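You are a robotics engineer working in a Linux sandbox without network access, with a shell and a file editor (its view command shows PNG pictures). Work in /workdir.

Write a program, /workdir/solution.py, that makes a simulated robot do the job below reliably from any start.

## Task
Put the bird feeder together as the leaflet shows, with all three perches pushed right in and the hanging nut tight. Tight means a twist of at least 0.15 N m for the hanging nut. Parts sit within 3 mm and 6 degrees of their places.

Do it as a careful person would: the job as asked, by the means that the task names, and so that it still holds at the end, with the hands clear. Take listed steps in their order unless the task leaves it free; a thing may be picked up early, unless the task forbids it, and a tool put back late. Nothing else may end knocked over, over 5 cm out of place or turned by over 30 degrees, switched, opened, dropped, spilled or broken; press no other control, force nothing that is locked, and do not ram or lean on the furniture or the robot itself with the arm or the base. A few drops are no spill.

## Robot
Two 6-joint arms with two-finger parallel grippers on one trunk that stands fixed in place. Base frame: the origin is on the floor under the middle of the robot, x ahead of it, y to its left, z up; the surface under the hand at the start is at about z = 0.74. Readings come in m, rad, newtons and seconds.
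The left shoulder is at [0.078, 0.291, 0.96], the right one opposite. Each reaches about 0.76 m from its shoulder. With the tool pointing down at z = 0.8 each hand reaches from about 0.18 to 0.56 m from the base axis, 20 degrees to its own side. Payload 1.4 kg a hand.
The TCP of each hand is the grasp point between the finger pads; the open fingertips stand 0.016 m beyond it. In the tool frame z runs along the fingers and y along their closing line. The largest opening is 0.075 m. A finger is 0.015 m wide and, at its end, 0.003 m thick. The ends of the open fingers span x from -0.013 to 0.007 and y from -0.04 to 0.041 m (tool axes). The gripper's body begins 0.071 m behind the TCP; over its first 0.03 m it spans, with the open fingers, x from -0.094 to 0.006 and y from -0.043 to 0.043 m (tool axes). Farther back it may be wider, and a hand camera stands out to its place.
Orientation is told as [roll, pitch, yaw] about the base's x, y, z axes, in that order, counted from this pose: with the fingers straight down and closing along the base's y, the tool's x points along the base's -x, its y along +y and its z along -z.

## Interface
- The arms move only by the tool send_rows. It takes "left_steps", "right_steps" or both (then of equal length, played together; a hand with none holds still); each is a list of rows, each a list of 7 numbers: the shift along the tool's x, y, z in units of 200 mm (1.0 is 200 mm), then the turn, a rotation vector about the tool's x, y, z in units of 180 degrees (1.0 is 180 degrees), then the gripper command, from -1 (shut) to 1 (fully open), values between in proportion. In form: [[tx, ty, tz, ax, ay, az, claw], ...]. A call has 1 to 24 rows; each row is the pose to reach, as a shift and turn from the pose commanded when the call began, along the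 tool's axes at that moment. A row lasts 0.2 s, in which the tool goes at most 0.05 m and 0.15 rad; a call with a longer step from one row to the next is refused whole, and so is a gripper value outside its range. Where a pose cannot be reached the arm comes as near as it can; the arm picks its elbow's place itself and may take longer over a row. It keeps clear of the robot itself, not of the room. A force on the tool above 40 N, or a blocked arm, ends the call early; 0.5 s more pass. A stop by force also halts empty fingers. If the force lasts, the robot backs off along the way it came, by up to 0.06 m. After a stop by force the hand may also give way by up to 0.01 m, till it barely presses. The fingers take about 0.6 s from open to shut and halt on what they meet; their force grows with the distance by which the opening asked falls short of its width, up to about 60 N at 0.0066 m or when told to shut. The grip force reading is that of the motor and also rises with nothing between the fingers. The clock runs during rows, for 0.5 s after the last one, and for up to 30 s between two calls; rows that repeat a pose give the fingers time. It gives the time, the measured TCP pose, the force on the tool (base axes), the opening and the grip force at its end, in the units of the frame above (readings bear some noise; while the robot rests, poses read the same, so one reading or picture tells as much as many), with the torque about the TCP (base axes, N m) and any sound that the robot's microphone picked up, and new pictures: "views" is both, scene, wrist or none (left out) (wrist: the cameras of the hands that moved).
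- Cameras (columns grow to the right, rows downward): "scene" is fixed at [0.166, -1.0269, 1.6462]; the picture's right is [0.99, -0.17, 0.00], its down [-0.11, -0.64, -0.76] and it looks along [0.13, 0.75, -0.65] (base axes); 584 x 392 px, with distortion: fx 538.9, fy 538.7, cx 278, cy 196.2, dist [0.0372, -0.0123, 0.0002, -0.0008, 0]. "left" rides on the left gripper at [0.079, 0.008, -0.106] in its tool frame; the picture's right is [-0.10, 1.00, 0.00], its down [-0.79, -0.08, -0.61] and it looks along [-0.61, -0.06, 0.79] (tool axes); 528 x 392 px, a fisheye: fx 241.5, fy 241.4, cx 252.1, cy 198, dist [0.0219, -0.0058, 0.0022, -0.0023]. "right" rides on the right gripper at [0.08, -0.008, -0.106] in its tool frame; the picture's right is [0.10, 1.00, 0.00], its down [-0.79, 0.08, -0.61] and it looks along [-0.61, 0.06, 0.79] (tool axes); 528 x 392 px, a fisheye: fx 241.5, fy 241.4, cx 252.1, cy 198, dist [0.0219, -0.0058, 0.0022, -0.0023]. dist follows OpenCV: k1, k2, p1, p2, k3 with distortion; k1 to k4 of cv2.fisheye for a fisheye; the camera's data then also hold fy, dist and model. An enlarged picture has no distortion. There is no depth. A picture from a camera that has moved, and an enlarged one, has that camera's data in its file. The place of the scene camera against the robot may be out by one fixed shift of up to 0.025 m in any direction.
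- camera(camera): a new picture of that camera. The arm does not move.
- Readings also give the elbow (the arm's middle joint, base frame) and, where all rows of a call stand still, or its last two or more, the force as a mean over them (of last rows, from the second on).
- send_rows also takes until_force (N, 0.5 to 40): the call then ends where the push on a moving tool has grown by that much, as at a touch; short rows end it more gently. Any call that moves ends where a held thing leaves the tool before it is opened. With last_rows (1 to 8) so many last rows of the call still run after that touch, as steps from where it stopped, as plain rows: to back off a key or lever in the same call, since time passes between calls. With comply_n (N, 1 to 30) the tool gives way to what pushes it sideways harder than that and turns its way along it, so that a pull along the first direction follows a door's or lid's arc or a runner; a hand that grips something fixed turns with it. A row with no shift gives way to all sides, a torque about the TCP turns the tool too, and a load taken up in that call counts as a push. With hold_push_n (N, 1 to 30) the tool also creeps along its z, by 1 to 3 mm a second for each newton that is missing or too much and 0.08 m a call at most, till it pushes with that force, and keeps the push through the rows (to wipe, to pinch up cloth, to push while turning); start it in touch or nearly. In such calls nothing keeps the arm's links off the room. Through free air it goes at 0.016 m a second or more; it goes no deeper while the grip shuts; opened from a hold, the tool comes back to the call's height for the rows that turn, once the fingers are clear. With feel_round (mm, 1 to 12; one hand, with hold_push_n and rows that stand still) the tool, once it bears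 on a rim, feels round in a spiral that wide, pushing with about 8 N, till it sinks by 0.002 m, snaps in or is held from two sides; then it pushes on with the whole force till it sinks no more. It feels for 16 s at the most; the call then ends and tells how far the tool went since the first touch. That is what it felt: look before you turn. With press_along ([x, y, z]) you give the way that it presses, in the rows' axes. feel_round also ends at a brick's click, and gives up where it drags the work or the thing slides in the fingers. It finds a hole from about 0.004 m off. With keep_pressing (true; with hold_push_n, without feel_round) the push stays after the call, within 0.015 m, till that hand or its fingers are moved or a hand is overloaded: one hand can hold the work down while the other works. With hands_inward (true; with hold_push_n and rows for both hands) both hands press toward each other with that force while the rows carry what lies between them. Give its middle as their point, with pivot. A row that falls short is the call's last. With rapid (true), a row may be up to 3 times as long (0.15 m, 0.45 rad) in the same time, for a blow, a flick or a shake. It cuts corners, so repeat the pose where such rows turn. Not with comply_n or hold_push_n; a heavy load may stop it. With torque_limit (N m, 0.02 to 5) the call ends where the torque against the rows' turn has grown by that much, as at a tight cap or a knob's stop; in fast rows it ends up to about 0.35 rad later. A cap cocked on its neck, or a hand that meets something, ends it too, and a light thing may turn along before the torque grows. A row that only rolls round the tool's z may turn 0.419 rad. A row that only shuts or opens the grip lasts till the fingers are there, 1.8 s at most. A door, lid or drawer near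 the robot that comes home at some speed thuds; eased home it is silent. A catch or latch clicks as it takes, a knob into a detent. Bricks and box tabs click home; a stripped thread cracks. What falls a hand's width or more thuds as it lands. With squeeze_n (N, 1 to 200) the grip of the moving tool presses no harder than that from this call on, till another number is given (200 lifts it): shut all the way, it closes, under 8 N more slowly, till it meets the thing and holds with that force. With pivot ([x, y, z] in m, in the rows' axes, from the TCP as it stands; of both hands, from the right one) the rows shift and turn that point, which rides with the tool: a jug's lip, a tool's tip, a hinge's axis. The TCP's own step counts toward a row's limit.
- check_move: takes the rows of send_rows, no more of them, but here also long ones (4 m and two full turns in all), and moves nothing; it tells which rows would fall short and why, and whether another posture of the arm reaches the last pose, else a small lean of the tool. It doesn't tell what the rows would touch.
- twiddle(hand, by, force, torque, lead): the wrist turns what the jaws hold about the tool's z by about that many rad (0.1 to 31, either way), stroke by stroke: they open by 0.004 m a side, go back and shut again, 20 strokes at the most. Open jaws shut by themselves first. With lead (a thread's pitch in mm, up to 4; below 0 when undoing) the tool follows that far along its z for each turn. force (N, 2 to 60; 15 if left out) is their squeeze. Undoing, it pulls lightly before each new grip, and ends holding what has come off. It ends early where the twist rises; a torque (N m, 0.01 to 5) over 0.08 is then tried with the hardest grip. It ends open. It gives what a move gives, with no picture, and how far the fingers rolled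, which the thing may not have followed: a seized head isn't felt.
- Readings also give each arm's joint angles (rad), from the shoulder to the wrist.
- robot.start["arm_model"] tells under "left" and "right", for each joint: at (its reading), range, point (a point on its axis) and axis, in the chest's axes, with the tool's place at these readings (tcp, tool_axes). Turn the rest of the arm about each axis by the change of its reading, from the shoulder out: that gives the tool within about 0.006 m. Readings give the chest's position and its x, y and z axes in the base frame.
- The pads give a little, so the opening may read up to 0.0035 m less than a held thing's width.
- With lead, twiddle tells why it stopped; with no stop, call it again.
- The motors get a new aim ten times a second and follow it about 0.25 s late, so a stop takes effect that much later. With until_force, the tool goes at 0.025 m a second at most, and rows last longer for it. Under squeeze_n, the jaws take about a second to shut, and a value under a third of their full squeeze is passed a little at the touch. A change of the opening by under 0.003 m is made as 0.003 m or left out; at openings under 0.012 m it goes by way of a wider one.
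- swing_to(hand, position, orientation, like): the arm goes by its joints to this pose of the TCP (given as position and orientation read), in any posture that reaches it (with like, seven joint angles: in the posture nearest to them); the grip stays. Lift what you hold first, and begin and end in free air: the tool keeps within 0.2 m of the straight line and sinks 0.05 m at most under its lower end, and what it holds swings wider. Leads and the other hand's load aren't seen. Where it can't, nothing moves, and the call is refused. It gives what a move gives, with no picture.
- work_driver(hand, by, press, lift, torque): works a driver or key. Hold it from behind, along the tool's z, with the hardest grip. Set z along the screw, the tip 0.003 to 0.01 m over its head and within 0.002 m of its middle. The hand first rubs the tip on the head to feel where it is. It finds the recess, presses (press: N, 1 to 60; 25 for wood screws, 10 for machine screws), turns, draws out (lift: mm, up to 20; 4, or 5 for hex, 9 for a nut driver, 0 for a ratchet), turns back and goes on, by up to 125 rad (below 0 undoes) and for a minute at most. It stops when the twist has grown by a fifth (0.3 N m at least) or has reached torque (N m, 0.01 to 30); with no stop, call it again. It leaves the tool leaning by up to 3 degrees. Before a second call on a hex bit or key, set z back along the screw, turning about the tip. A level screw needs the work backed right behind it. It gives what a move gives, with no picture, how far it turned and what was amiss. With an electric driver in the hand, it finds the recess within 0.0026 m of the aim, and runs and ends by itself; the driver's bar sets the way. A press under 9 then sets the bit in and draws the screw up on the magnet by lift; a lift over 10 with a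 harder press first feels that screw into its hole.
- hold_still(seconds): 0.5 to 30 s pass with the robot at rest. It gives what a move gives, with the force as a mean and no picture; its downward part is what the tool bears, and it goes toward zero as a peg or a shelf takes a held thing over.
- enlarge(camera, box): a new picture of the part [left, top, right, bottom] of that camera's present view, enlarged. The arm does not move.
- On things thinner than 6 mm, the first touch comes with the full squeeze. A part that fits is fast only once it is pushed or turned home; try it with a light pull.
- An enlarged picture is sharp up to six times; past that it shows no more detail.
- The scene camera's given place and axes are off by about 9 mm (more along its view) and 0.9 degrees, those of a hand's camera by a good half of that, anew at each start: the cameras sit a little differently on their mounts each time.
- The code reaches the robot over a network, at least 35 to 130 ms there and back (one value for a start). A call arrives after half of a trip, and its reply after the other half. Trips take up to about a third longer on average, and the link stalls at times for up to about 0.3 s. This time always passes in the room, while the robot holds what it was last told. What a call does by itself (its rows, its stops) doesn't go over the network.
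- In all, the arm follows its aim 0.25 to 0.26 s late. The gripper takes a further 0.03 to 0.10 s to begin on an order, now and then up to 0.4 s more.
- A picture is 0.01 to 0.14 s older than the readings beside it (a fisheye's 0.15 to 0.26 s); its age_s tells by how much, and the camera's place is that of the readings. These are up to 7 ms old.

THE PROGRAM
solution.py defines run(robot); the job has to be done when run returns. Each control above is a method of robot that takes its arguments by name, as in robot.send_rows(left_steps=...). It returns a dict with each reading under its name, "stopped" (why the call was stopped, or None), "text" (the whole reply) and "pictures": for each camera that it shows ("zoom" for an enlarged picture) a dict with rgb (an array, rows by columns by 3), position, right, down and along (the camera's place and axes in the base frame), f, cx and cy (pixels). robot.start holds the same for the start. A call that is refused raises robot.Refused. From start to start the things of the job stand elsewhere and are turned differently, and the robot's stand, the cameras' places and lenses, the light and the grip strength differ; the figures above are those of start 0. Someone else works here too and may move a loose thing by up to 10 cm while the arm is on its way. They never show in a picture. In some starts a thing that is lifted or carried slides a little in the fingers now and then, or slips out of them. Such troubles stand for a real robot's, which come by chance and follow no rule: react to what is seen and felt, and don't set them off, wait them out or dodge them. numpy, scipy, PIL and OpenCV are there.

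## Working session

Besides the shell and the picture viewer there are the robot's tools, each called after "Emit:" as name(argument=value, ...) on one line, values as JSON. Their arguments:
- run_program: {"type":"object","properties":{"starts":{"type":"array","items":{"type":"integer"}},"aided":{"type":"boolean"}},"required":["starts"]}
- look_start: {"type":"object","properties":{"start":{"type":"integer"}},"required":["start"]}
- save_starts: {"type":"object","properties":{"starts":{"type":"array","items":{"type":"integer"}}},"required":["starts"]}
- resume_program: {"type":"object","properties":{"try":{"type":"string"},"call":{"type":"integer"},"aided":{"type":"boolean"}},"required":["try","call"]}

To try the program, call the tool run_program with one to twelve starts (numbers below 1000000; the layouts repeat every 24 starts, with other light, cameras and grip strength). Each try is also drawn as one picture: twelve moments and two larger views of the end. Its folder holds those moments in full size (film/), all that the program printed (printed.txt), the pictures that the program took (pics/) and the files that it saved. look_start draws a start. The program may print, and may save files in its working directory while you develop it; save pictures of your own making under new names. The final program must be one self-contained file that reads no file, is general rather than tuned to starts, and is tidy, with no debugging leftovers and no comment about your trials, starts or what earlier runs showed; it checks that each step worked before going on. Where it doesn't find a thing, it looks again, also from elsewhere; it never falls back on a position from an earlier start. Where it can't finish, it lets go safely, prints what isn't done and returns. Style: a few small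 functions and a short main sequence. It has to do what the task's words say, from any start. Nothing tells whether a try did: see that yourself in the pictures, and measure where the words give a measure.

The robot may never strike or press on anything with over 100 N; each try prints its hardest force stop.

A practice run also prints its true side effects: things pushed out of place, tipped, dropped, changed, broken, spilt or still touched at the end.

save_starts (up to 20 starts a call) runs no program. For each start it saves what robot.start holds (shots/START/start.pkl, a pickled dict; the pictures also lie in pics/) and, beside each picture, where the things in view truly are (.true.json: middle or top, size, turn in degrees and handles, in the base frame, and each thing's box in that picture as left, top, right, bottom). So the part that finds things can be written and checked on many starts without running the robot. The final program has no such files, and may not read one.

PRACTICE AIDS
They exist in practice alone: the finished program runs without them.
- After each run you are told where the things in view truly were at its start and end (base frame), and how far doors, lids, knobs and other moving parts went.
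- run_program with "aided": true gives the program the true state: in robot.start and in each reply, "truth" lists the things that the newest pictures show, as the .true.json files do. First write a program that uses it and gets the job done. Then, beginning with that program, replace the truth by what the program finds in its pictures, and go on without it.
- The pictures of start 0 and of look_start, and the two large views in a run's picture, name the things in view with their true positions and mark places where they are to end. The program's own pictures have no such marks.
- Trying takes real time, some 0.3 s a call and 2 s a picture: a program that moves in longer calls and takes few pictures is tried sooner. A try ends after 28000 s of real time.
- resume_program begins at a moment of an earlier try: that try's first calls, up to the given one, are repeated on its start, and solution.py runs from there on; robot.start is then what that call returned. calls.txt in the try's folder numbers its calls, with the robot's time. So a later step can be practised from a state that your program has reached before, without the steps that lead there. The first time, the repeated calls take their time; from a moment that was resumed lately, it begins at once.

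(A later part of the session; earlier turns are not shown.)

```bash
cd /workdir && grep reply runs/058_start40/log.txt | cut -c1-420 | head -3; awk '($1>=50 && $1<=79) || ($1>=140 && $1<=228) || ($1>=284 && $1<=297)' runs/058_start40/log.txt | awk '{$2=""; print}' | cut -c1-150 | grep -v 'sweep \[\]' | head -125
```

```text
  12   26.3   reply send_rows None ["left hand out of reach, approached as far as the arm can: row 6 (row 6: the arm would meet the robot's body; short by 0.003 m and 0.105 rad)"]
  14   30.8   reply send_rows None ["left hand out of reach, approached as far as the arm can: row 16 (row 16: the arm would meet the robot's body; short by 0.003 m and 0.052 rad)"]
  15   31.6   reply send_rows None ["left hand out of reach, approached as far as the arm can: row 1 (row 1: the arm would meet the robot's body; short by 0.01 m and 0.122 rad)"]
50  > sweep ['roof', 'collar', 'cone', 'tube', 'perch', 'perch', 'perch', 'nut']
53  see L roof ok agree 0.69 chi 8.3 size 121 [ 18.9 -20. -3.2 0. 0.3 0. ] 0.2s
54  see L collar ok agree 0.82 chi 6.5 size 137 [19.5 0.6 -1.7 0.2 0.2 -1.4] 0.9s
55  see L cone NO agree 0.43 chi 0.2 size 15 [-1.4 2.3 -0. 0. -0. -0. ] 0.1s
56  see L perch ok agree 0.60 chi 2.6 size 35 [-13.1 -2.2 1.5 -0. -0.2 -1.3] 0.3s
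57  see L perch ok agree 0.90 chi 0.7 size 28 [-6.7 2.6 0.1 -0. -0.4 -0.3] 0.4s
58  see L perch ok agree 0.77 chi 0.1 size 32 [ 1. 0.7 -0.7 -0. 0.5 1.4] 0.4s
59  see L nut ok agree 0.81 chi 3.1 size 30 [-10. 6.1 -0.1 0.6 0.5 3.8] 0.9s
62  see L cone ok agree 0.93 chi 1.5 size 79 [-0.4 -0.2 1.5 0.2 0.1 0. ] 0.1s
63  see L tube ok agree 0.90 chi 7.1 size 80 [-13.6 12.2 -0.1 0.4 0.3 0. ] 0.2s
64  truth [('dish', 0.0, 0, 0)]
64  left base [-3.42 -3.18 0.49] off [-0.11 0.41 1. 0.31 1.19 -0.52] sd [0.48 0.27 0.45 0.45 0.1 0.34] sag [ 0. -2.04 -1.69 2.12 3.22 -0. ] cam [-3.89
64  right base [ 3.43 3.18 -0.89] off [-0.5 -0.25 0.64 2.08 0.86 -0.27] sd [0.48 0.4 0.5 0.45 0.12 0.32] sag [0. 0.85 0.51 3.54 3.64 0. ] cam [-2.77 6
64  dish True [245.5 67.6 840. ] z axis [0. 0. 1.] yaw -12.3
64  roof True [ 438.9 -108.2 765.5] z axis [-0. 0. 1.] yaw 0.0
64  collar True [435.5 219.9 778.5] z axis [ 0. -0. 1.] yaw 8.5
64  cone True [236.3 323.4 762.5] z axis [ 0. -0. 1.] yaw -0.0
64  tube True [372.8 420.9 791.5] z axis [ 0. -0. 1.] yaw -0.0
64  perch True [256.9 -90.9 764.6] z axis [ 1. -0.03 0. ] yaw -2.3
64  perch True [ 255.5 -212.7 762.8] z axis [-1. 0.01 -0.01] yaw -0.4
64  perch True [ 255.9 -153.6 762.1] z axis [ 1. 0.02 -0.01] yaw -178.2
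64  nut True [ 287.1 -250.9 758. ] z axis [-0.94 -0.06 -0.33] yaw 5.3
64  board [[0.148, -0.345], [0.488, 0.495]]
64  MARK s0 call 64
65  see L dish ok agree 0.89 chi 8.7 size 146 [-1.6 4.4 -0.4 0.2 0.1 -0.2] 0.3s
66  see R roof ok agree 0.95 chi 18.2 size 157 [-2.8 -5.1 -6.3 -0.5 0.7 -0.2] 0.2s
67  see L collar ok agree 0.76 chi 12.4 size 167 [-1.1 1.8 -2.4 0.1 0.4 0.3] 0.4s
68  see L cone ok agree 0.88 chi 1.5 size 79 [-0. 0.1 1.5 0.2 0. 0. ] 0.1s
69  see L tube ok agree 0.90 chi 0.2 size 80 [-0.2 -0.1 0.4 0.1 0. 0. ] 0.1s
70  see R perch NO agree 0.52 chi 1.2 size 85 [-0.9 -3.8 -1.8 -0. -0.3 1.4] 0.2s
71  see R perch NO agree 0.52 chi 0.6 size 85 [-0.8 -5.1 -0.6 -0. -0.3 2. ] 0.2s
72  see L perch ok agree 0.66 chi 0.2 size 33 [ 0.5 -0.5 -0.2 0. 0.1 0.1] 0.1s
73  see R perch ok agree 0.95 chi 0.2 size 109 [-0.2 -0.4 0.7 0. -0.1 0.1] 0.2s
74  see R perch NO agree 0.54 chi 0.2 size 100 [-0.2 0.9 1. -0. 0.6 -1. ] 0.1s
75  see R perch NO agree 0.49 chi 0.1 size 100 [-0.1 0.4 1.1 -0. 0.4 -0.3] 0.1s
76  see R nut ok agree 0.89 chi 2.9 size 80 [ 0.9 0. -1.5 0.2 -0.7 -0.8] 0.4s
76  > sweep ['perch']
79  see L perch ok agree 0.78 chi 0.1 size 32 [-1. 1.4 0.9 -0. 0.5 1.6] 0.4s
79  > plan cone left 0.41 0s
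79  > grasp left cone
140  see L collar ok agree 0.73 chi 1.0 size 200 [ 0.3 1.6 1.4 1.2 -0.1 0.1] 0.4s
142  see L dish ok agree 0.94 chi 7.0 size 200 [-3.2 -1.2 0.9 -0.1 0.5 -0. ] 0.4s
143  see L rod ok agree 0.85 chi 1.2 size 117 [ 0.1 0.1 -0.1 -0.3 -0.1 0. ] 0.1s
145  see L collar NO agree 0.55 chi 3.8 size 199 [ 0.1 -0. -2.5 -0.1 0. -0.2] 0.5s
146  see L collar ok agree 0.61 chi 0.8 size 190 [-0.2 -0.1 -2.5 -0.3 0.2 -4.1] 0.5s
147  > enter
150  see L collar ok agree 0.73 chi 1.0 size 200 [ 0.4 0.1 0.1 0.1 -0.4 0.1] 0.4s
151  see L dish ok agree 0.89 chi 8.4 size 200 [ 0. -2.4 1. -0.3 0. -0. ] 0.3s
156  sink from [ 0.7 -1. 27.4 0. -0.6 0.2] doubt 0.54
157  sink want 21.4 [ 0.4 -0.8 22. 0.2 -0.3 0.1] [-0.5, 0.6, -1.9]
158  sink want 15.4 [ 1.2 -3.8 20.3 -1.3 -0.4 -0.2] [0.2, 0.2, 2.5]
158  sink failed
161  see L collar NO agree 0.42 chi 19.5 size 200 [ 0.3 -0.7 -4.3 1.1 -0.4 -0.4] 0.5s
162  see L collar NO agree 0.44 chi 3.2 size 191 [-1. 1. -6.9 2.8 1.1 -2.5] 0.4s
163  see L dish ok agree 0.92 chi 0.9 size 200 [ 0.4 -0.7 0.3 0. -0.1 0. ] 0.3s
164  > watch_across
166  see R dish ok agree 0.63 chi 6.4 size 200 [-2.5 1.8 -0.5 0.2 0.1 0.4] 0.4s
167  see R collar ok agree 0.83 chi 17.3 size 200 [ 0.3 3.3 0.5 3.9 -1.4 -1.1] 0.5s
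171  sink from [ 0.5 -1.2 28.4 0.3 1.2 -0.7] doubt 0.69
172  sink want 22.4 [ 1.6 -0.5 23.4 -0.1 -0. -0.1] [0.9, -0.7, -2.7]
173  sink want 16.4 [ 0.5 -3.3 20.7 -0.6 -0.3 0.1] [-0.1, 1.1, 3.7]
174  sink want 12.0 [ 0.2 -7.7 19.8 -2.2 0. -0.3] [-1.7, 1.9, 6.4]
174  sink failed
178  see L collar NO agree 0.32 chi 26.0 size 200 [-0.3 -1.4 -5.9 -0.3 0.1 -0.5] 0.4s
179  see L collar NO agree 0.44 chi 4.4 size 194 [ 1.5 -1.7 -7.5 -0.9 -2.1 -5.2] 0.5s
180  see L dish ok agree 0.94 chi 0.2 size 200 [ 0.3 0.2 0.2 0. -0. -0.2] 0.3s
181  see R collar ok agree 0.73 chi 11.0 size 200 [-0.8 2.8 0. 2.1 -0.8 -1.1] 0.5s
182  see R dish ok agree 0.71 chi 3.1 size 200 [-0.1 1.7 0.2 0.1 0. -0. ] 0.4s
189  sink from [-2. -0.4 27.2 -0.5 0.4 -0.3] doubt 0.77
190  sink want 21.2 [ 1.2 -0.6 22.9 -0.2 -0.2 0.1] [0.0, 0.4, -0.6]
191  sink want 15.2 [ 0.4 -3.3 19.9 -0.7 -0.2 -0. ] [0.7, 1.4, 4.2]
191  sink failed
197  see L collar NO agree 0.47 chi 4.7 size 200 [ 1. 1.9 -0.8 2.2 -1. 0. ] 0.4s
198  see L collar NO agree 0.39 chi 5.1 size 193 [-0.8 0.1 -8.6 0.9 3.5 -4.4] 0.4s
199  see L dish ok agree 0.95 chi 0.7 size 200 [ 0.5 -0.6 0.5 -0.1 -0.1 0.2] 0.3s
200  see R collar ok agree 0.78 chi 10.6 size 200 [ 0.5 3.8 -0.8 2.7 -1.2 -1. ] 0.5s
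201  see R dish ok agree 0.63 chi 1.4 size 200 [ 0.1 0.8 -0. 0.1 0. -0.1] 0.3s
202  > watch_across
204  see R dish ok agree 0.69 chi 4.8 size 200 [ 0.1 1.6 0.7 0.2 -0. -0.1] 0.3s
205  see R collar ok agree 0.79 chi 3.2 size 200 [ 0. 0.6 -0.1 0.1 -0.2 -0.6] 0.4s
210  sink from [ 0.8 -1.2 29.3 -0.3 0.8 -0.7] doubt 0.68
211  sink want 23.3 [ 0. -1.1 26. -0.2 0.3 -0.1] [0.2, -0.7, -2.3]
212  sink want 17.3 [ 0.4 -2.8 19.6 -0.8 -0.1 0.1] [0.8, -0.3, 1.3]
213  sink want 12.0 [ 1.7 -3.8 17.4 -1.4 -0.4 0.3] [-0.3, 0.7, 3.7]
213  sink failed
216  see L collar NO agree 0.26 chi 6.3 size 200 [-0.4 -1. -2.7 -1.5 0.5 -0.1] 0.4s
217  see L collar NO agree 0.52 chi 17.2 size 196 [ 0.8 1. -17. 1.3 1.4 -4.2] 0.5s
218  see L dish ok agree 0.96 chi 1.4 size 200 [ 0.7 0.9 0.2 -0. -0.1 -0.5] 0.4s
219  see R collar ok agree 0.79 chi 21.3 size 200 [-0. 4.6 -0.1 5.1 -1.1 -1. ] 0.6s
220  see R dish ok agree 0.67 chi 1.0 size 200 [-0. 0.1 -0.2 0. 0. -0.2] 0.4s
224  sink from [ 0.5 -0.2 29.1 -0.1 -0.5 0.1] doubt 0.78
225  sink want 23.1 [ 1.8 -0.3 22.8 -0.1 -0.4 0.1] [-0.4, -0.5, -1.9]
226  sink want 17.1 [ 0.7 -1.3 19.7 -0.4 -0.1 -0.1] [0.8, -0.5, 2.0]
227  sink want 12.0 [ 1.1 -4.6 16.9 -1.5 0. 0. ] [0.4, 0.3, 3.4]
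227  sink failed
228  !! trouble: the collar does not go in
228  at [('attempt', 1709), ('do_step', 1702), ('stack', 1598), ('lower', 1616), ('enter', 1476)]
285  see L dish ok agree 0.87 chi 7.8 size 145 [-1.7 4.3 -0.2 0.3 0.2 -0.1] 0.4s
286  see R roof ok agree 0.95 chi 2.8 size 159 [ 0.3 0.9 -1.1 0. 0.2 0. ] 0.2s
287  see L tube ok agree 0.88 chi 0.5 size 80 [-0.4 0.3 0.2 0. 0.1 0. ] 0.2s
288  see R perch NO agree 0.52 chi 0.4 size 84 [-0.2 -0.6 0.8 -0. 0.3 -0. ] 0.2s
289  see R perch NO agree 0.47 chi 0.3 size 84 [-0.1 -2.1 0.7 0.1 -0.1 2.2] 0.2s
290  see L perch ok agree 0.70 chi 0.6 size 32 [ 0.9 0.2 -0.5 -0. -0.1 -0.1] 0.1s
291  see R perch ok agree 0.95 chi 0.3 size 110 [-0.1 -0.3 0.7 -0. -0.1 -0. ] 0.2s
292  see R perch ok agree 0.94 chi 0.6 size 101 [ 1.3 0.3 1.3 -0. 0.3 -0.7] 0.1s
293  see R nut ok agree 0.86 chi 0.7 size 80 [ 0.2 0.2 -0.8 0.1 -0. -0.1] 0.3s
293  > plan perch right 0.22 0s
293  > grasp right perch
296  see R perch NO agree 0.42 chi 10.7 size 195 [-0.4 3.7 0.2 0.4 0.7 -0.5] 0.2s
297  see R perch NO agree 0.48 chi 1.4 size 150 [-0.5 3.8 0.7 0. 1.2 -0.5] 0.3s
297  !! trouble: cannot see the perch
297  at [('attempt', 1709), ('do_step', 1702), ('fit_perch', 1502), ('pick', 1329), ('grasp', 1313)]
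```

```bash
cd /workdir; ls; wc -l src/*.py; cat src/a_geometry.py | head -330
```

```text
__pycache__
build.py
dev
last.sh
mont.py
ov.py
pics
runs
shots
solution.py
src
start0
sum.sh
  262 src/a_geometry.py
  230 src/b_belief.py
  207 src/c_vision.py
  269 src/d_arm.py
  248 src/e_look.py
  217 src/f_handle.py
  235 src/g_perch.py
   63 src/h_job.py
 1731 total
"""Puts the bird feeder together with two arms, guided by the cameras on the hands.

One Kalman filter holds the errors of both arms and cameras and the poses of all parts. It is fed by
fitting drawings of the parts to the edges in enlarged pictures. Grips and paths are planned on it.

Lengths are in metres, but in the drawings in millimetres. A pose is a 4x4 matrix, and most helpers
take stacks of poses too. A twist is a shift and a rotation vector, about the pose's own origin.
"""
import cv2
import numpy as np
from numpy import array, pi
from numpy.linalg import inv, solve
from scipy.sparse.csgraph import dijkstra
from scipy.spatial import ConvexHull
from scipy.spatial.distance import cdist
from scipy.spatial.transform import Rotation

MM, DEG = 1e-3, pi / 180
X, Y, Z = np.eye(3)
SAME = np.eye(4)
BOARD = 0.749                                  # height of the board's top: the table plus its thickness
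BOARD_SIZE = array([0.34, 0.84])
FINGERS_DOWN = np.diag([-1.0, 1, -1, 1])
OPEN = 0.075


class Trouble(Exception):
    """A step did not work out."""


# ---------------------------------------------------------------- geometry

def norm(v):
    return np.linalg.norm(v, axis=-1)


def unit(v):
    return v / (norm(v)[..., None] + 1e-12)


def wrap(angle, period=2 * pi):
    return (angle + period / 2) % period - period / 2


def rot(v):
    return Rotation.from_rotvec(np.reshape(v, (-1, 3))).as_matrix().reshape(np.shape(v) + (3,))


def frame(at=(0, 0, 0), turn=(0, 0, 0)):
    at, turn = np.broadcast_arrays(array(at, float), array(turn, float))
    pose = np.tile(SAME, at.shape[:-1] + (1, 1))
    pose[..., :3, :3], pose[..., :3, 3] = rot(np.array(turn)), at
    return pose


def shift(axis, length):
    return frame(at=np.multiply.outer(length, axis))


def spin(axis, angle):
    return frame(turn=np.multiply.outer(angle, axis))


def chain(*stacks):
    """Every product of one pose from each stack."""
    result = SAME[None]
    for stack in stacks:
        result = (result[:, None] @ np.reshape(stack, (1, -1, 4, 4))).reshape(-1, 4, 4)
    return result


def apply(pose, points):
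    return points @ np.swapaxes(pose[..., :3, :3], -1, -2) + (pose[:3, 3] if pose.ndim == 2 else pose[..., None, :3, 3])


def nudge(pose, twist):
    return frame(pose[:3, 3] + twist[..., :3], twist[..., 3:]) @ frame(-pose[:3, 3]) @ pose


def twist_between(start, end):
    turn = Rotation.from_matrix(end[..., :3, :3] @ np.swapaxes(start[..., :3, :3], -1, -2)).as_rotvec()
    return np.concatenate([end[..., :3, 3] - start[..., :3, 3], turn], -1)


def lever(offset):
    """Turns a twist about one point into the same twist about a point at this offset."""
    matrix = np.eye(6)
    matrix[:3, 3:] = np.cross(offset, np.eye(3))
    return matrix


def both(pose):
    """The pose's rotation, for both halves of a twist."""
    return np.kron(np.eye(2), pose[:3, :3])


def spread(*sigmas):
    """Covariance of a twist from six deviations in millimetres and degrees."""
    return np.diag((array(sigmas) * np.repeat([MM, DEG], 3)) ** 2)


def angles(count):
    return np.arange(count) * 2 * pi / count


def along(first, last, count):
    return first + (last - first) * (np.arange(count)[:, None] + 0.5) / max(count, 1)


# ---------------------------------------------------------------- drawings

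class Lathe:
    """A solid of revolution from its (radius, height) outline, drawn counter-clockwise."""

    def __init__(self, outline, pose=SAME):
        self.pose, self.back = pose, inv(pose)
        self.a = array(outline, float) * MM
        self.b = np.roll(self.a, -1, 0)
        self.normal = unit(self.b - self.a)[:, ::-1] * [1, -1]
        self.real = self.a[:, 0] + self.b[:, 0] > 0

    def edges(self, eye, step):
        """Points on rims and silhouettes, their tangents and outward directions, and which are sharp."""
        eye = apply(self.back, eye)
        bearing, found = np.arctan2(eye[1], eye[0]), []
        for a, b, n, before, real in zip(self.a, self.b, self.normal, np.roll(self.normal, 1, 0), self.real):
            if a[0] > 0:
                t = bearing + angles(int(np.clip(2 * pi * a[0] / step, 12, 120)))
                out, bisector = np.c_[np.cos(t), np.sin(t), 0 * t], unit(n + before)
                found.append((out * a[0] + Z * a[1], np.cross(Z, out), out * bisector[0] + Z * bisector[1],
                              np.full(len(t), n @ before < 0.9)))
            cosine = (a[0] - n[1] * (eye[2] - a[1]) / n[0]) / (norm(eye[:2]) + 1e-9) if abs(n[0]) > 1e-3 else 2
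            if real and abs(cosine) < 1:
                p = along(a, b, int(norm(b - a) / step + 0.6))
                for t in bearing + np.arccos(cosine) * array([1, -1]):
                    out, one = array([np.cos(t), np.sin(t), 0]), np.ones((len(p), 1))
                    found.append((p[:, :1] * out + p[:, 1:] * Z, one * (Z * n[0] - out * n[1]),
                                  one * (out * n[0] + Z * n[1]), np.ones(len(p), bool)))
        points, tangents, outward, sharp = map(np.concatenate, zip(*found))
        return apply(self.pose, points), tangents @ self.back[:3, :3], outward @ self.back[:3, :3], sharp

    def hit(self, eye, rays):
        """How far along each ray the solid is first met, in ray lengths."""
        p, d = apply(self.back, eye), rays @ self.pose[:3, :3]
        a, b, n = self.a[self.real], self.b[self.real], self.normal[self.real]
        nr, nz = n.T
        k, m = (a * n).sum(1) - nz * p[2], nz * d[:, 2:]
        dd, pd, pp = (d[:, :2] ** 2).sum(1)[:, None], (d[:, :2] @ p[:2])[:, None], p[:2] @ p[:2]
        with np.errstate(all="ignore"):
            root = nr * np.sqrt(k * k * dd + 2 * k * m * pd + m * m * pp - nr * nr * (pp * dd - pd * pd))
            t = (np.stack([root, -root]) - nr * nr * pd - k * m) / (nr * nr * dd - m * m)
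            r, z = np.sqrt(pp + 2 * t * pd + t * t * dd) - a[:, 0], p[2] + t * d[:, 2:] - a[:, 1]
            within = (z * nr >= r * nz) & (z * nr - r * nz <= norm(b - a)) & (abs(r * nr + z * nz) < 1e-6)
            return np.where(within & (t > 0), t, np.inf).min((0, 2))


class Hull:
    """A convex solid from its corners."""

    def __init__(self, corners, pose=SAME):
        corners = apply(pose, array(corners, float) * MM)
        hull = ConvexHull(corners)
        self.planes, normal = hull.equations, hull.equations[:, :3]
        self.lines = [(*corners[np.delete(face, k)], unit(normal[i] + normal[j]), normal[i] @ normal[j] < 0.85)
                      for i, face in enumerate(hull.simplices) for k, j in enumerate(hull.neighbors[i])
                      if j > i and normal[i] @ normal[j] < 0.9999]

    def edges(self, eye, step):
        found = []
        for a, b, outward, sharp in self.lines:
            p = along(a, b, int(norm(b - a) / step + 0.6))
            one = np.ones((len(p), 1))
            found.append((p, one * unit(b - a), one * outward, np.full(len(p), sharp)))
        return tuple(map(np.concatenate, zip(*found)))

    def hit(self, eye, rays):
        slope = rays @ self.planes[:, :3].T
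        with np.errstate(all="ignore"):
            t = -(self.planes[:, :3] @ eye + self.planes[:, 3]) / slope
        near, far = np.where(slope < 0, t, -np.inf).max(1), np.where(slope > 0, t, np.inf).min(1)
        return np.where((near < far) & (near > 0), near, np.inf)


def box(xs, ys, zs):
    return [(x, y, z) for x in xs for y in ys for z in zs]


def first_hit(solids, pose, eye, rays):
    eye, rays = apply(inv(pose), eye), rays @ pose[:3, :3]
    return np.min([solid.hit(eye, rays) for solid in solids], 0)


class Kind:
    """What is known of a part: its drawing, cylinders round it, how its colour stands out from grey,
    its pose at rest, the turn after which it repeats, and the height at which its drawing is cut off."""

    def __init__(self, name, solids, bulk, colour, rest=SAME, period=0.0, clear=False, cut=-1.0):
        self.name, self.solids, self.colour = name, solids, array(colour)
        self.rest, self.period, self.clear, self.cut = rest, period, clear, cut
        self.bulk = [(c[3] if len(c) > 3 else SAME, *(array(c[:3]) * MM)) for c in bulk]
        self.skin = np.concatenate([cylinder_points(*cylinder) for cylinder in self.bulk])
        self.middle = (self.skin.min(0) + self.skin.max(0)) / 2 * Z
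        self.radius = norm(self.skin - self.middle).max()


def cylinder_points(pose, radius, low, high):
    t = angles(int(radius / 0.003) + 4)
    heights = np.linspace(low, high, int((high - low) / 0.02) + 2)
    return apply(pose, array([(radius * np.cos(a), radius * np.sin(a), z) for a in t for z in heights]))


THIRDS = spin(Z, angles(3))
LYING = spin(Y, pi / 2)
FLOOR, ROD_TOP = 13.5 * MM, 182 * MM
SOCKETS, PORTS = (THIRDS @ shift(Z, height * MM) @ LYING for height in (24, 41))
EYE = shift(Z, 27.6 * MM) @ LYING

DISH = Kind("dish",
            [Lathe([(0, 0), (65.5, 0), (68.4, 24.2), (72.8, 24.2), (72.8, 24.3), (68.4, 24.3), (62.7, 13.5), (0, 13.5)]),
             Lathe([(0, 13.5), (3, 13.5), (3, 180.8), (1.8, 182), (0, 182)])]
            + [Hull(box((31, 43.7), (s * 3.6, s * 8.5), (13.5, 19.2)) + box((31, 43.7), (s * 5.5,), (20.8,)), third)
               for third in THIRDS for s in (1, -1)],
            [(73, 0, 22), (3, 22, 182)], (0, 1.12, 0.1), period=2 * pi / 3)
CONE = Kind("cone", [Lathe([(3.6, 0), (19, 0), (19, 12), (6.5, 27), (3.6, 27)])],
            [(19, 0, 14), (13, 14, 27)], (0, -0.53, 2.27))
COLLAR = Kind("collar",
              [Lathe([(20.4, 0), (28, 0), (28, 50), (23.8, 50), (23.8, 57), (22.8, 59), (20.3, 59)])]
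              + [Lathe([(0, 24), (7.9, 24), (7.9, 48), (5.5, 48), (4, 46.5), (4, 29), (0, 29)], s) for s in SOCKETS]
              + [Lathe([(0, 26), (7, 26), (7, 28.7), (5.5, 28.7), (5.5, 28.4), (0, 28.4)], port) for port in PORTS]
              + [Hull(box((25, 43.8), (-2.6, 2.6), (0, 20)), third) for third in THIRDS],
              [(28, 0, 50), (24, 50, 59)] + [(8, 27, 48, s) for s in SOCKETS], (0, 1.36, 0.06), period=2 * pi / 3)
PERCH = Kind("perch", [Lathe([(0, 0), (2.8, 0), (4, 1.2), (4, 18), (6, 18), (6, 72), (4, 74), (0, 74)])],
             [(6, 0, 74)], (0.8, -0.45, 0.69), shift(Z, 14 * MM) @ LYING @ shift(Z, -37 * MM), 2 * pi)
TUBE = Kind("tube", [Lathe([(24.4, 0), (27.3, 0), (27.3, 85), (24.4, 85)])], [(27.5, 0, 85)], (0, 0.19, -0.04),
            clear=True)
ROOF = Kind("roof", [Lathe([(3.4, 0), (55, 0), (55, 1.9), (28.8, 13), (12.6, 18), (12.6, 32.7), (3.4, 32.7)])],
            [(55, 0, 6), (42, 6, 13), (28, 13, 18), (13, 18, 33)], (0, -1.37, 1.41))
NUT = Kind("nut",
           [Lathe([(3.2, 0), (12, 0), (12.9, 1), (12.9, 11), (12, 12), (8.85, 12), (8.85, 14), (7.1, 16), (3.2, 16)]),
            Lathe(np.c_[11.85 + 2.55 * np.cos(angles(16)), 2.55 * np.sin(angles(16))], EYE)],
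           [(13, 0, 14), (14.5, -2.6, 2.6, EYE)], (0, -0.55, 1.34),
           shift(Z, 9 * MM) @ spin(Y, 110 * DEG) @ shift(Z, -21 * MM), 2 * pi)
CRADLES = Kind("cradles", [], [(11, z, z + 6, shift(X, 9 * MM)) for z in (20, 60.5)], (0, 0, 0))
ROD = Kind("rod", [Lathe([(0, -41), (2.95, -41), (2.95, -1), (1.9, 0), (0, 0)])], [(3, -40, 0)], (0, 0, 0), cut=-0.04)
TIPS = Kind("fingertips",
            [Hull(box((6, -6), (s * 37.5, s * 39.8), (16,)) + box((6,), (s * 37.5, s * 44.9), (-11.4,))
                  + box((-26.9,), (s * 37.5, s * 39.8), (-11.4,))) for s in (1, -1)],
            [(18, -46, 46, spin(X, pi / 2))], (-1, 0, 0), cut=-0.011)

# The hand, drawn a little too large for what it hides, and as spheres (x, y, z, radius) for what it may touch.
FINGER = [Hull(box((-10, 9), (-1, 4), (18,)) + box((-44, 9), (-1, 17), (-32,))),
          Hull(box((-44, 9), (0, 17), (-32,)) + box((-96, 9), (0, 31), (-58, -72)))]
FINGERS = {1: FINGER, -1: [Hull(box((-10, 9), (1, -4), (18,)) + box((-44, 9), (1, -17), (-32,))),
                           Hull(box((-44, 9), (0, -17), (-32,)) + box((-96, 9), (0, -31), (-58, -72)))]}
PALM = [Hull(box((-96, 9), (-46, 46), (-68, -100))), Hull(box((-78, -10), (-34, 34), (-100, -210))),
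        Hull(box((62, 106), (-24, 24), (-112, -134)))]
FINGER_BALLS = array([(-4, 2, 13, 3), (4, 2, 13, 3), (-7, 2, 3, 4), (3, 2, 3, 4), (-14, 4, -9, 6), (1, 4, -9, 6),
                      (-23, 6, -22, 9), (-2, 6, -22, 9), (-37, 10, -38, 12), (-5, 10, -38, 12), (-82, 14, -62, 13),
                      (-57, 14, -56, 15), (-32, 14, -56, 15), (-8, 14, -58, 15)]) * MM
PALM_BALLS = array([(x, y, -87, 18) for x in (-77, -44, -11) for y in (-27, 0, 27)]
                   + [(-44, 0, -125, 33), (-44, 0, -166, 42), (0, 0, -128, 8), (20, 0, -125, 8), (40, 0, -122, 8),
                      (58, 0, -119, 8), (85, 0, -114, 25)]) * MM
```

```bash
cd /workdir; cat src/b_belief.py | head -300
```

```text
# ---------------------------------------------------------------- what is believed

class Body:
    """Something with a pose, kept in its parent's frame, and with six errors in the filter."""
    size = 6

    def __init__(self, belief, parent=None, local=SAME):
        self.belief, self.parent, self.local = belief, parent, local
        self.errors = belief.add(self)

    @property
    def pose(self):
        return self.local if self.parent is None else self.parent.pose @ self.local

    def jacobian(self):
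        """The twist of this body for each error in the filter."""
        result = np.zeros((6, len(self.belief.cov)))
        result[:, self.errors] = np.eye(6)
        if self.parent is None:
            return result
        offset = self.pose[:3, 3] - self.parent.pose[:3, 3]
        return both(self.parent.pose) @ result + lever(offset) @ self.parent.jacobian()

    def seen_from(self, other):
        return self.jacobian() - lever(self.pose[:3, 3] - other.pose[:3, 3]) @ other.jacobian()

    def correct(self, change):
        self.local = nudge(self.local, change)

    def place(self, parent, local, doubt, pivot=None):
        """Forgets what was known, and takes this pose with this covariance."""
        self.parent, self.local = parent, local
        self.belief.cov[self.errors] = self.belief.cov[:, self.errors] = 0
        self.loosen(doubt, pivot)

    def loosen(self, doubt, pivot=None):
        """Adds a covariance, which may be given about a pivot: a pose in the parent's frame."""
        change = np.eye(self.size) if pivot is None else lever(self.local[:3, 3] - pivot[:3, 3]) @ both(pivot)
        self.belief.cov[self.errors, self.errors] += change @ doubt @ change.T

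    def attach(self, parent):
        """Lets the body ride on another, or on nothing, from now on, from where it is."""
        change = np.eye(len(self.belief.cov))
        change[self.errors] = both(parent.pose).T @ self.seen_from(parent) if parent else self.jacobian()
        self.belief.cov = change @ self.belief.cov @ change.T
        self.parent, self.local = parent, inv(parent.pose) @ self.pose if parent else self.pose


class Belief:
    """An extended Kalman filter over the errors of all bodies."""

    def __init__(self):
        self.bodies, self.cov = [], np.zeros((0, 0))

    def add(self, body):
        self.bodies.append(body)
        self.cov = np.pad(self.cov, (0, body.size))
        return slice(len(self.cov) - body.size, len(self.cov))

    def update(self, jacobian, doubt, twist, information):
        """Takes in a twist that was fitted under the prior `doubt`, with the information that the fit added."""
        cross = self.cov @ jacobian.T
        change = cross @ solve(doubt, twist)
        self.cov = self.cov - cross @ solve(np.eye(6) + information @ doubt, information) @ cross.T
        self.cov = (self.cov + self.cov.T) / 2 + np.diag((0.05 * change) ** 2)
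        for body in self.bodies:
            body.correct(change[body.errors])


class Part(Body):
    def __init__(self, belief, kind, parent=None, local=SAME):
        super().__init__(belief, parent, local)
        self.kind, self.known, self.picked_at = kind, False, None

    @property
    def middle(self):
        return apply(self.pose, self.kind.middle)

    def rest(self, x, y, yaw, off):
        """Takes the part to rest on the board about here."""
        lean = 0.05 if self.kind.rest is SAME else 3
        height = {PERCH: 4, NUT: 1}.get(self.kind, 0.1)
        self.place(None, frame((x, y, BOARD), Z * yaw) @ self.kind.rest,
                   spread(off, off, height, lean, lean, 10 if self.kind.period else 0.1))
        self.known = True

    def rest_again(self, off):
        """Takes the part to rest on the board below where it was last believed."""
        self.rest(*spot_of(self.pose, self.kind), off)

    def rides_on(self, body):
        return self is body or self.parent is body or isinstance(self.parent, Part) and self.parent.rides_on(body)


def spot_of(pose, kind):
    """The x, y and yaw of a part that rests on the board."""
    upright = pose @ inv(kind.rest)
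    return array([*upright[:2, 3], np.arctan2(upright[1, 0], upright[0, 0])])


def turned(axis, start, end):
    return np.arctan2(np.cross(start, end) @ axis, (start * end).sum(-1) - (start @ axis) * (end @ axis))


class Linkage:
    """The six joints of an arm as the robot itself reckons them."""

    def __init__(self, start, side):
        model, real = start["arm_model"][side], [0, 1, 3, 4, 5, 6]
        chest, origin = array(start["chest axes"]), array(start["chest position"])
        self.zero, self.limits = array(model["at"])[real], array(model["range"])[real]
        self.points, self.axes = array(model["point"])[real] @ chest + origin, unit(array(model["axis"])[real] @ chest)
        self.tool = frame(array(model["tcp"]) @ chest + origin,
                          Rotation.from_matrix((array(model["tool_axes"]) @ chest).T).as_rotvec())
        to_wrist = np.linalg.lstsq(np.c_[self.axes[4], -self.axes[5]], self.points[5] - self.points[4], rcond=None)[0]
        self.wrist = self.points[4] + to_wrist[0] * self.axes[4]
        self.ahead = np.cross(self.axes[1], Z)

    def links(self, joints):
        """How far each link has moved from where it was at the zero readings."""
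        moves = frame(self.points, self.axes * (joints - self.zero)[..., None]) @ frame(-self.points)
        for k in range(1, 6):
            moves[..., k, :, :] = moves[..., k - 1, :, :] @ moves[..., k, :, :]
        return moves

    def forward(self, joints):
        return self.links(joints)[..., 5, :, :] @ self.tool

    def inverse(self, pose):
        """The joint angles, elbow up, for a pose of the tool; not a number where it is too far."""
        move, across = pose @ inv(self.tool), self.axes[1]
        wrist = move[..., :3, :3] @ self.wrist + move[..., :3, 3]
        swing = turned(Z, self.ahead, wrist - self.points[0])
        rest = rot(np.multiply.outer(-swing, Z)) @ move[..., :3, :3]
        pointing = rest @ self.axes[5]
        pitch = turned(across, np.cross(across, self.axes[5]), np.cross(across, pointing))
        rest = rot(np.multiply.outer(-pitch, across)) @ rest
        bend = turned(self.axes[4], self.axes[5], rest @ self.axes[5])
        rest = rot(np.multiply.outer(-bend, self.axes[4])) @ rest
        roll = turned(self.axes[5], across, rest @ across)
        shoulder, elbow, knuckle, hand = (complex((p - self.points[0]) @ self.ahead, p[2])
                                          for p in (*self.points[1:4], self.wrist))
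        goal = norm((wrist - self.points[0])[..., :2]) + 1j * wrist[..., 2] - (hand - knuckle) * np.exp(-1j * pitch)
        a, b, c = abs(elbow - shoulder), abs(knuckle - elbow), abs(goal - shoulder)
        with np.errstate(invalid="ignore"):
            upper = (goal - shoulder) / c * a * np.exp(1j * np.arccos((a * a + c * c - b * b) / (2 * a * c)))
            lift = -np.angle(upper / (elbow - shoulder))
            fold = -np.angle((goal - shoulder - upper) / (knuckle - elbow)) - lift
            joints = self.zero + np.stack([swing * self.axes[0, 2], lift, fold, pitch - lift - fold, bend, roll], -1)
            return self.limits.mean(1) + wrap(joints - self.limits.mean(1))

    def screws(self, joints, point):
        """The twist at this point of the tool for a turn of each joint."""
        moves = self.links(joints)
        axes = (moves[..., :3, :3] @ self.axes[..., None])[..., 0]
        through = (moves[..., :3, :3] @ self.points[..., None])[..., 0] + moves[..., :3, 3]
        point = moves[..., 5, :3, :3] @ apply(self.tool, point) + moves[..., 5, :3, 3]
        return np.concatenate([np.cross(axes, point[..., None, :] - through), axes], -1)


class Hand(Body):
    """Where a hand truly is. Its errors: shift of the base, joint offsets, sag, and play that changes with moves."""
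    size = 21
    OFFSETS, SAG, PLAY = slice(3, 9), slice(9, 15), slice(15, 21)
    PLAY_SIZE = array([0.08, 0.08, 0.08, 0.15, 0.15, 0.2]) * DEG
    WEIGHT_AT = array([-0.044, 0, -0.11])

    def __init__(self, belief, start, side):
        super().__init__(belief)
        self.side, self.linkage = side, Linkage(start, side)
        self.joints, self.gap = self.linkage.zero, OPEN
        self.values = np.zeros(self.size)
        self.values[self.SAG] = array([0, 0, 0, 3.5, 4, 0]) * DEG
        self.loosen(np.diag(np.r_[0.01, 0.008, 0.008, array([0.7, 0.7, 0.7, 3.5, 1.2, 3, 0, 2, 2, 2, 2, 1]) * DEG,
                                  self.PLAY_SIZE] ** 2))
        self.camera, self.tips = Body(belief), Part(belief, TIPS, self)
        self.lens = Picture(start["pictures"][side])
        self.mount = inv(tool_pose(start, side)) @ self.lens.read_pose
        self.camera.place(self, self.mount, spread(3, 3, 5, 0.5, 0.5, 0.5), self.mount)

    def load(self, joints):
        return -self.linkage.screws(joints, self.WEIGHT_AT)[..., 2]

    def bias(self, joints):
        return self.values[self.OFFSETS] + self.values[self.PLAY] + self.values[self.SAG] * self.load(joints)

    def pose_at(self, joints):
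        return frame(self.values[:3]) @ self.linkage.forward(joints + self.bias(joints))

    def joints_for(self, pose):
        """The readings at which the hand truly is at this pose."""
        true = self.linkage.inverse(frame(-self.values[:3]) @ pose)
        return true - self.bias(np.nan_to_num(true) - self.values[self.OFFSETS])

    @property
    def pose(self):
        return self.local

    def jacobian(self):
        screws = self.linkage.screws(self.joints + self.bias(self.joints), np.zeros(3)).T
        result = np.zeros((6, len(self.belief.cov)))
        result[:, self.errors] = np.c_[np.eye(6)[:, :3], screws, screws * self.load(self.joints), screws]
        return result

    def correct(self, change):
        self.values = self.values + change
        self.local = self.pose_at(self.joints)

    def read(self, pose):
        """Takes a new reading of the tool's pose; the play is forgotten as far as the arm has moved."""
        joints = self.linkage.inverse(pose)
        if np.isfinite(joints).all():
            play = np.arange(len(self.belief.cov))[self.errors][self.PLAY]
            kept = np.exp(-abs(joints - self.joints).max() / 0.3)
            self.belief.cov[play] *= kept
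            self.belief.cov[:, play] *= kept
            self.belief.cov[play, play] += (1 - kept ** 2) * self.PLAY_SIZE ** 2
            self.values[self.PLAY] *= kept
            self.joints = joints
        self.local = self.pose_at(self.joints)

    def solids(self):
        return [(FINGERS[s], self.pose @ shift(Y, s * self.gap / 2)) for s in (1, -1)] + [(PALM, self.pose)]


def tool_pose(readings, side):
    turn = Rotation.from_euler("xyz", readings[side + "_orientation"]).as_rotvec()
    return frame(readings[side + "_position"], turn) @ FINGERS_DOWN
```

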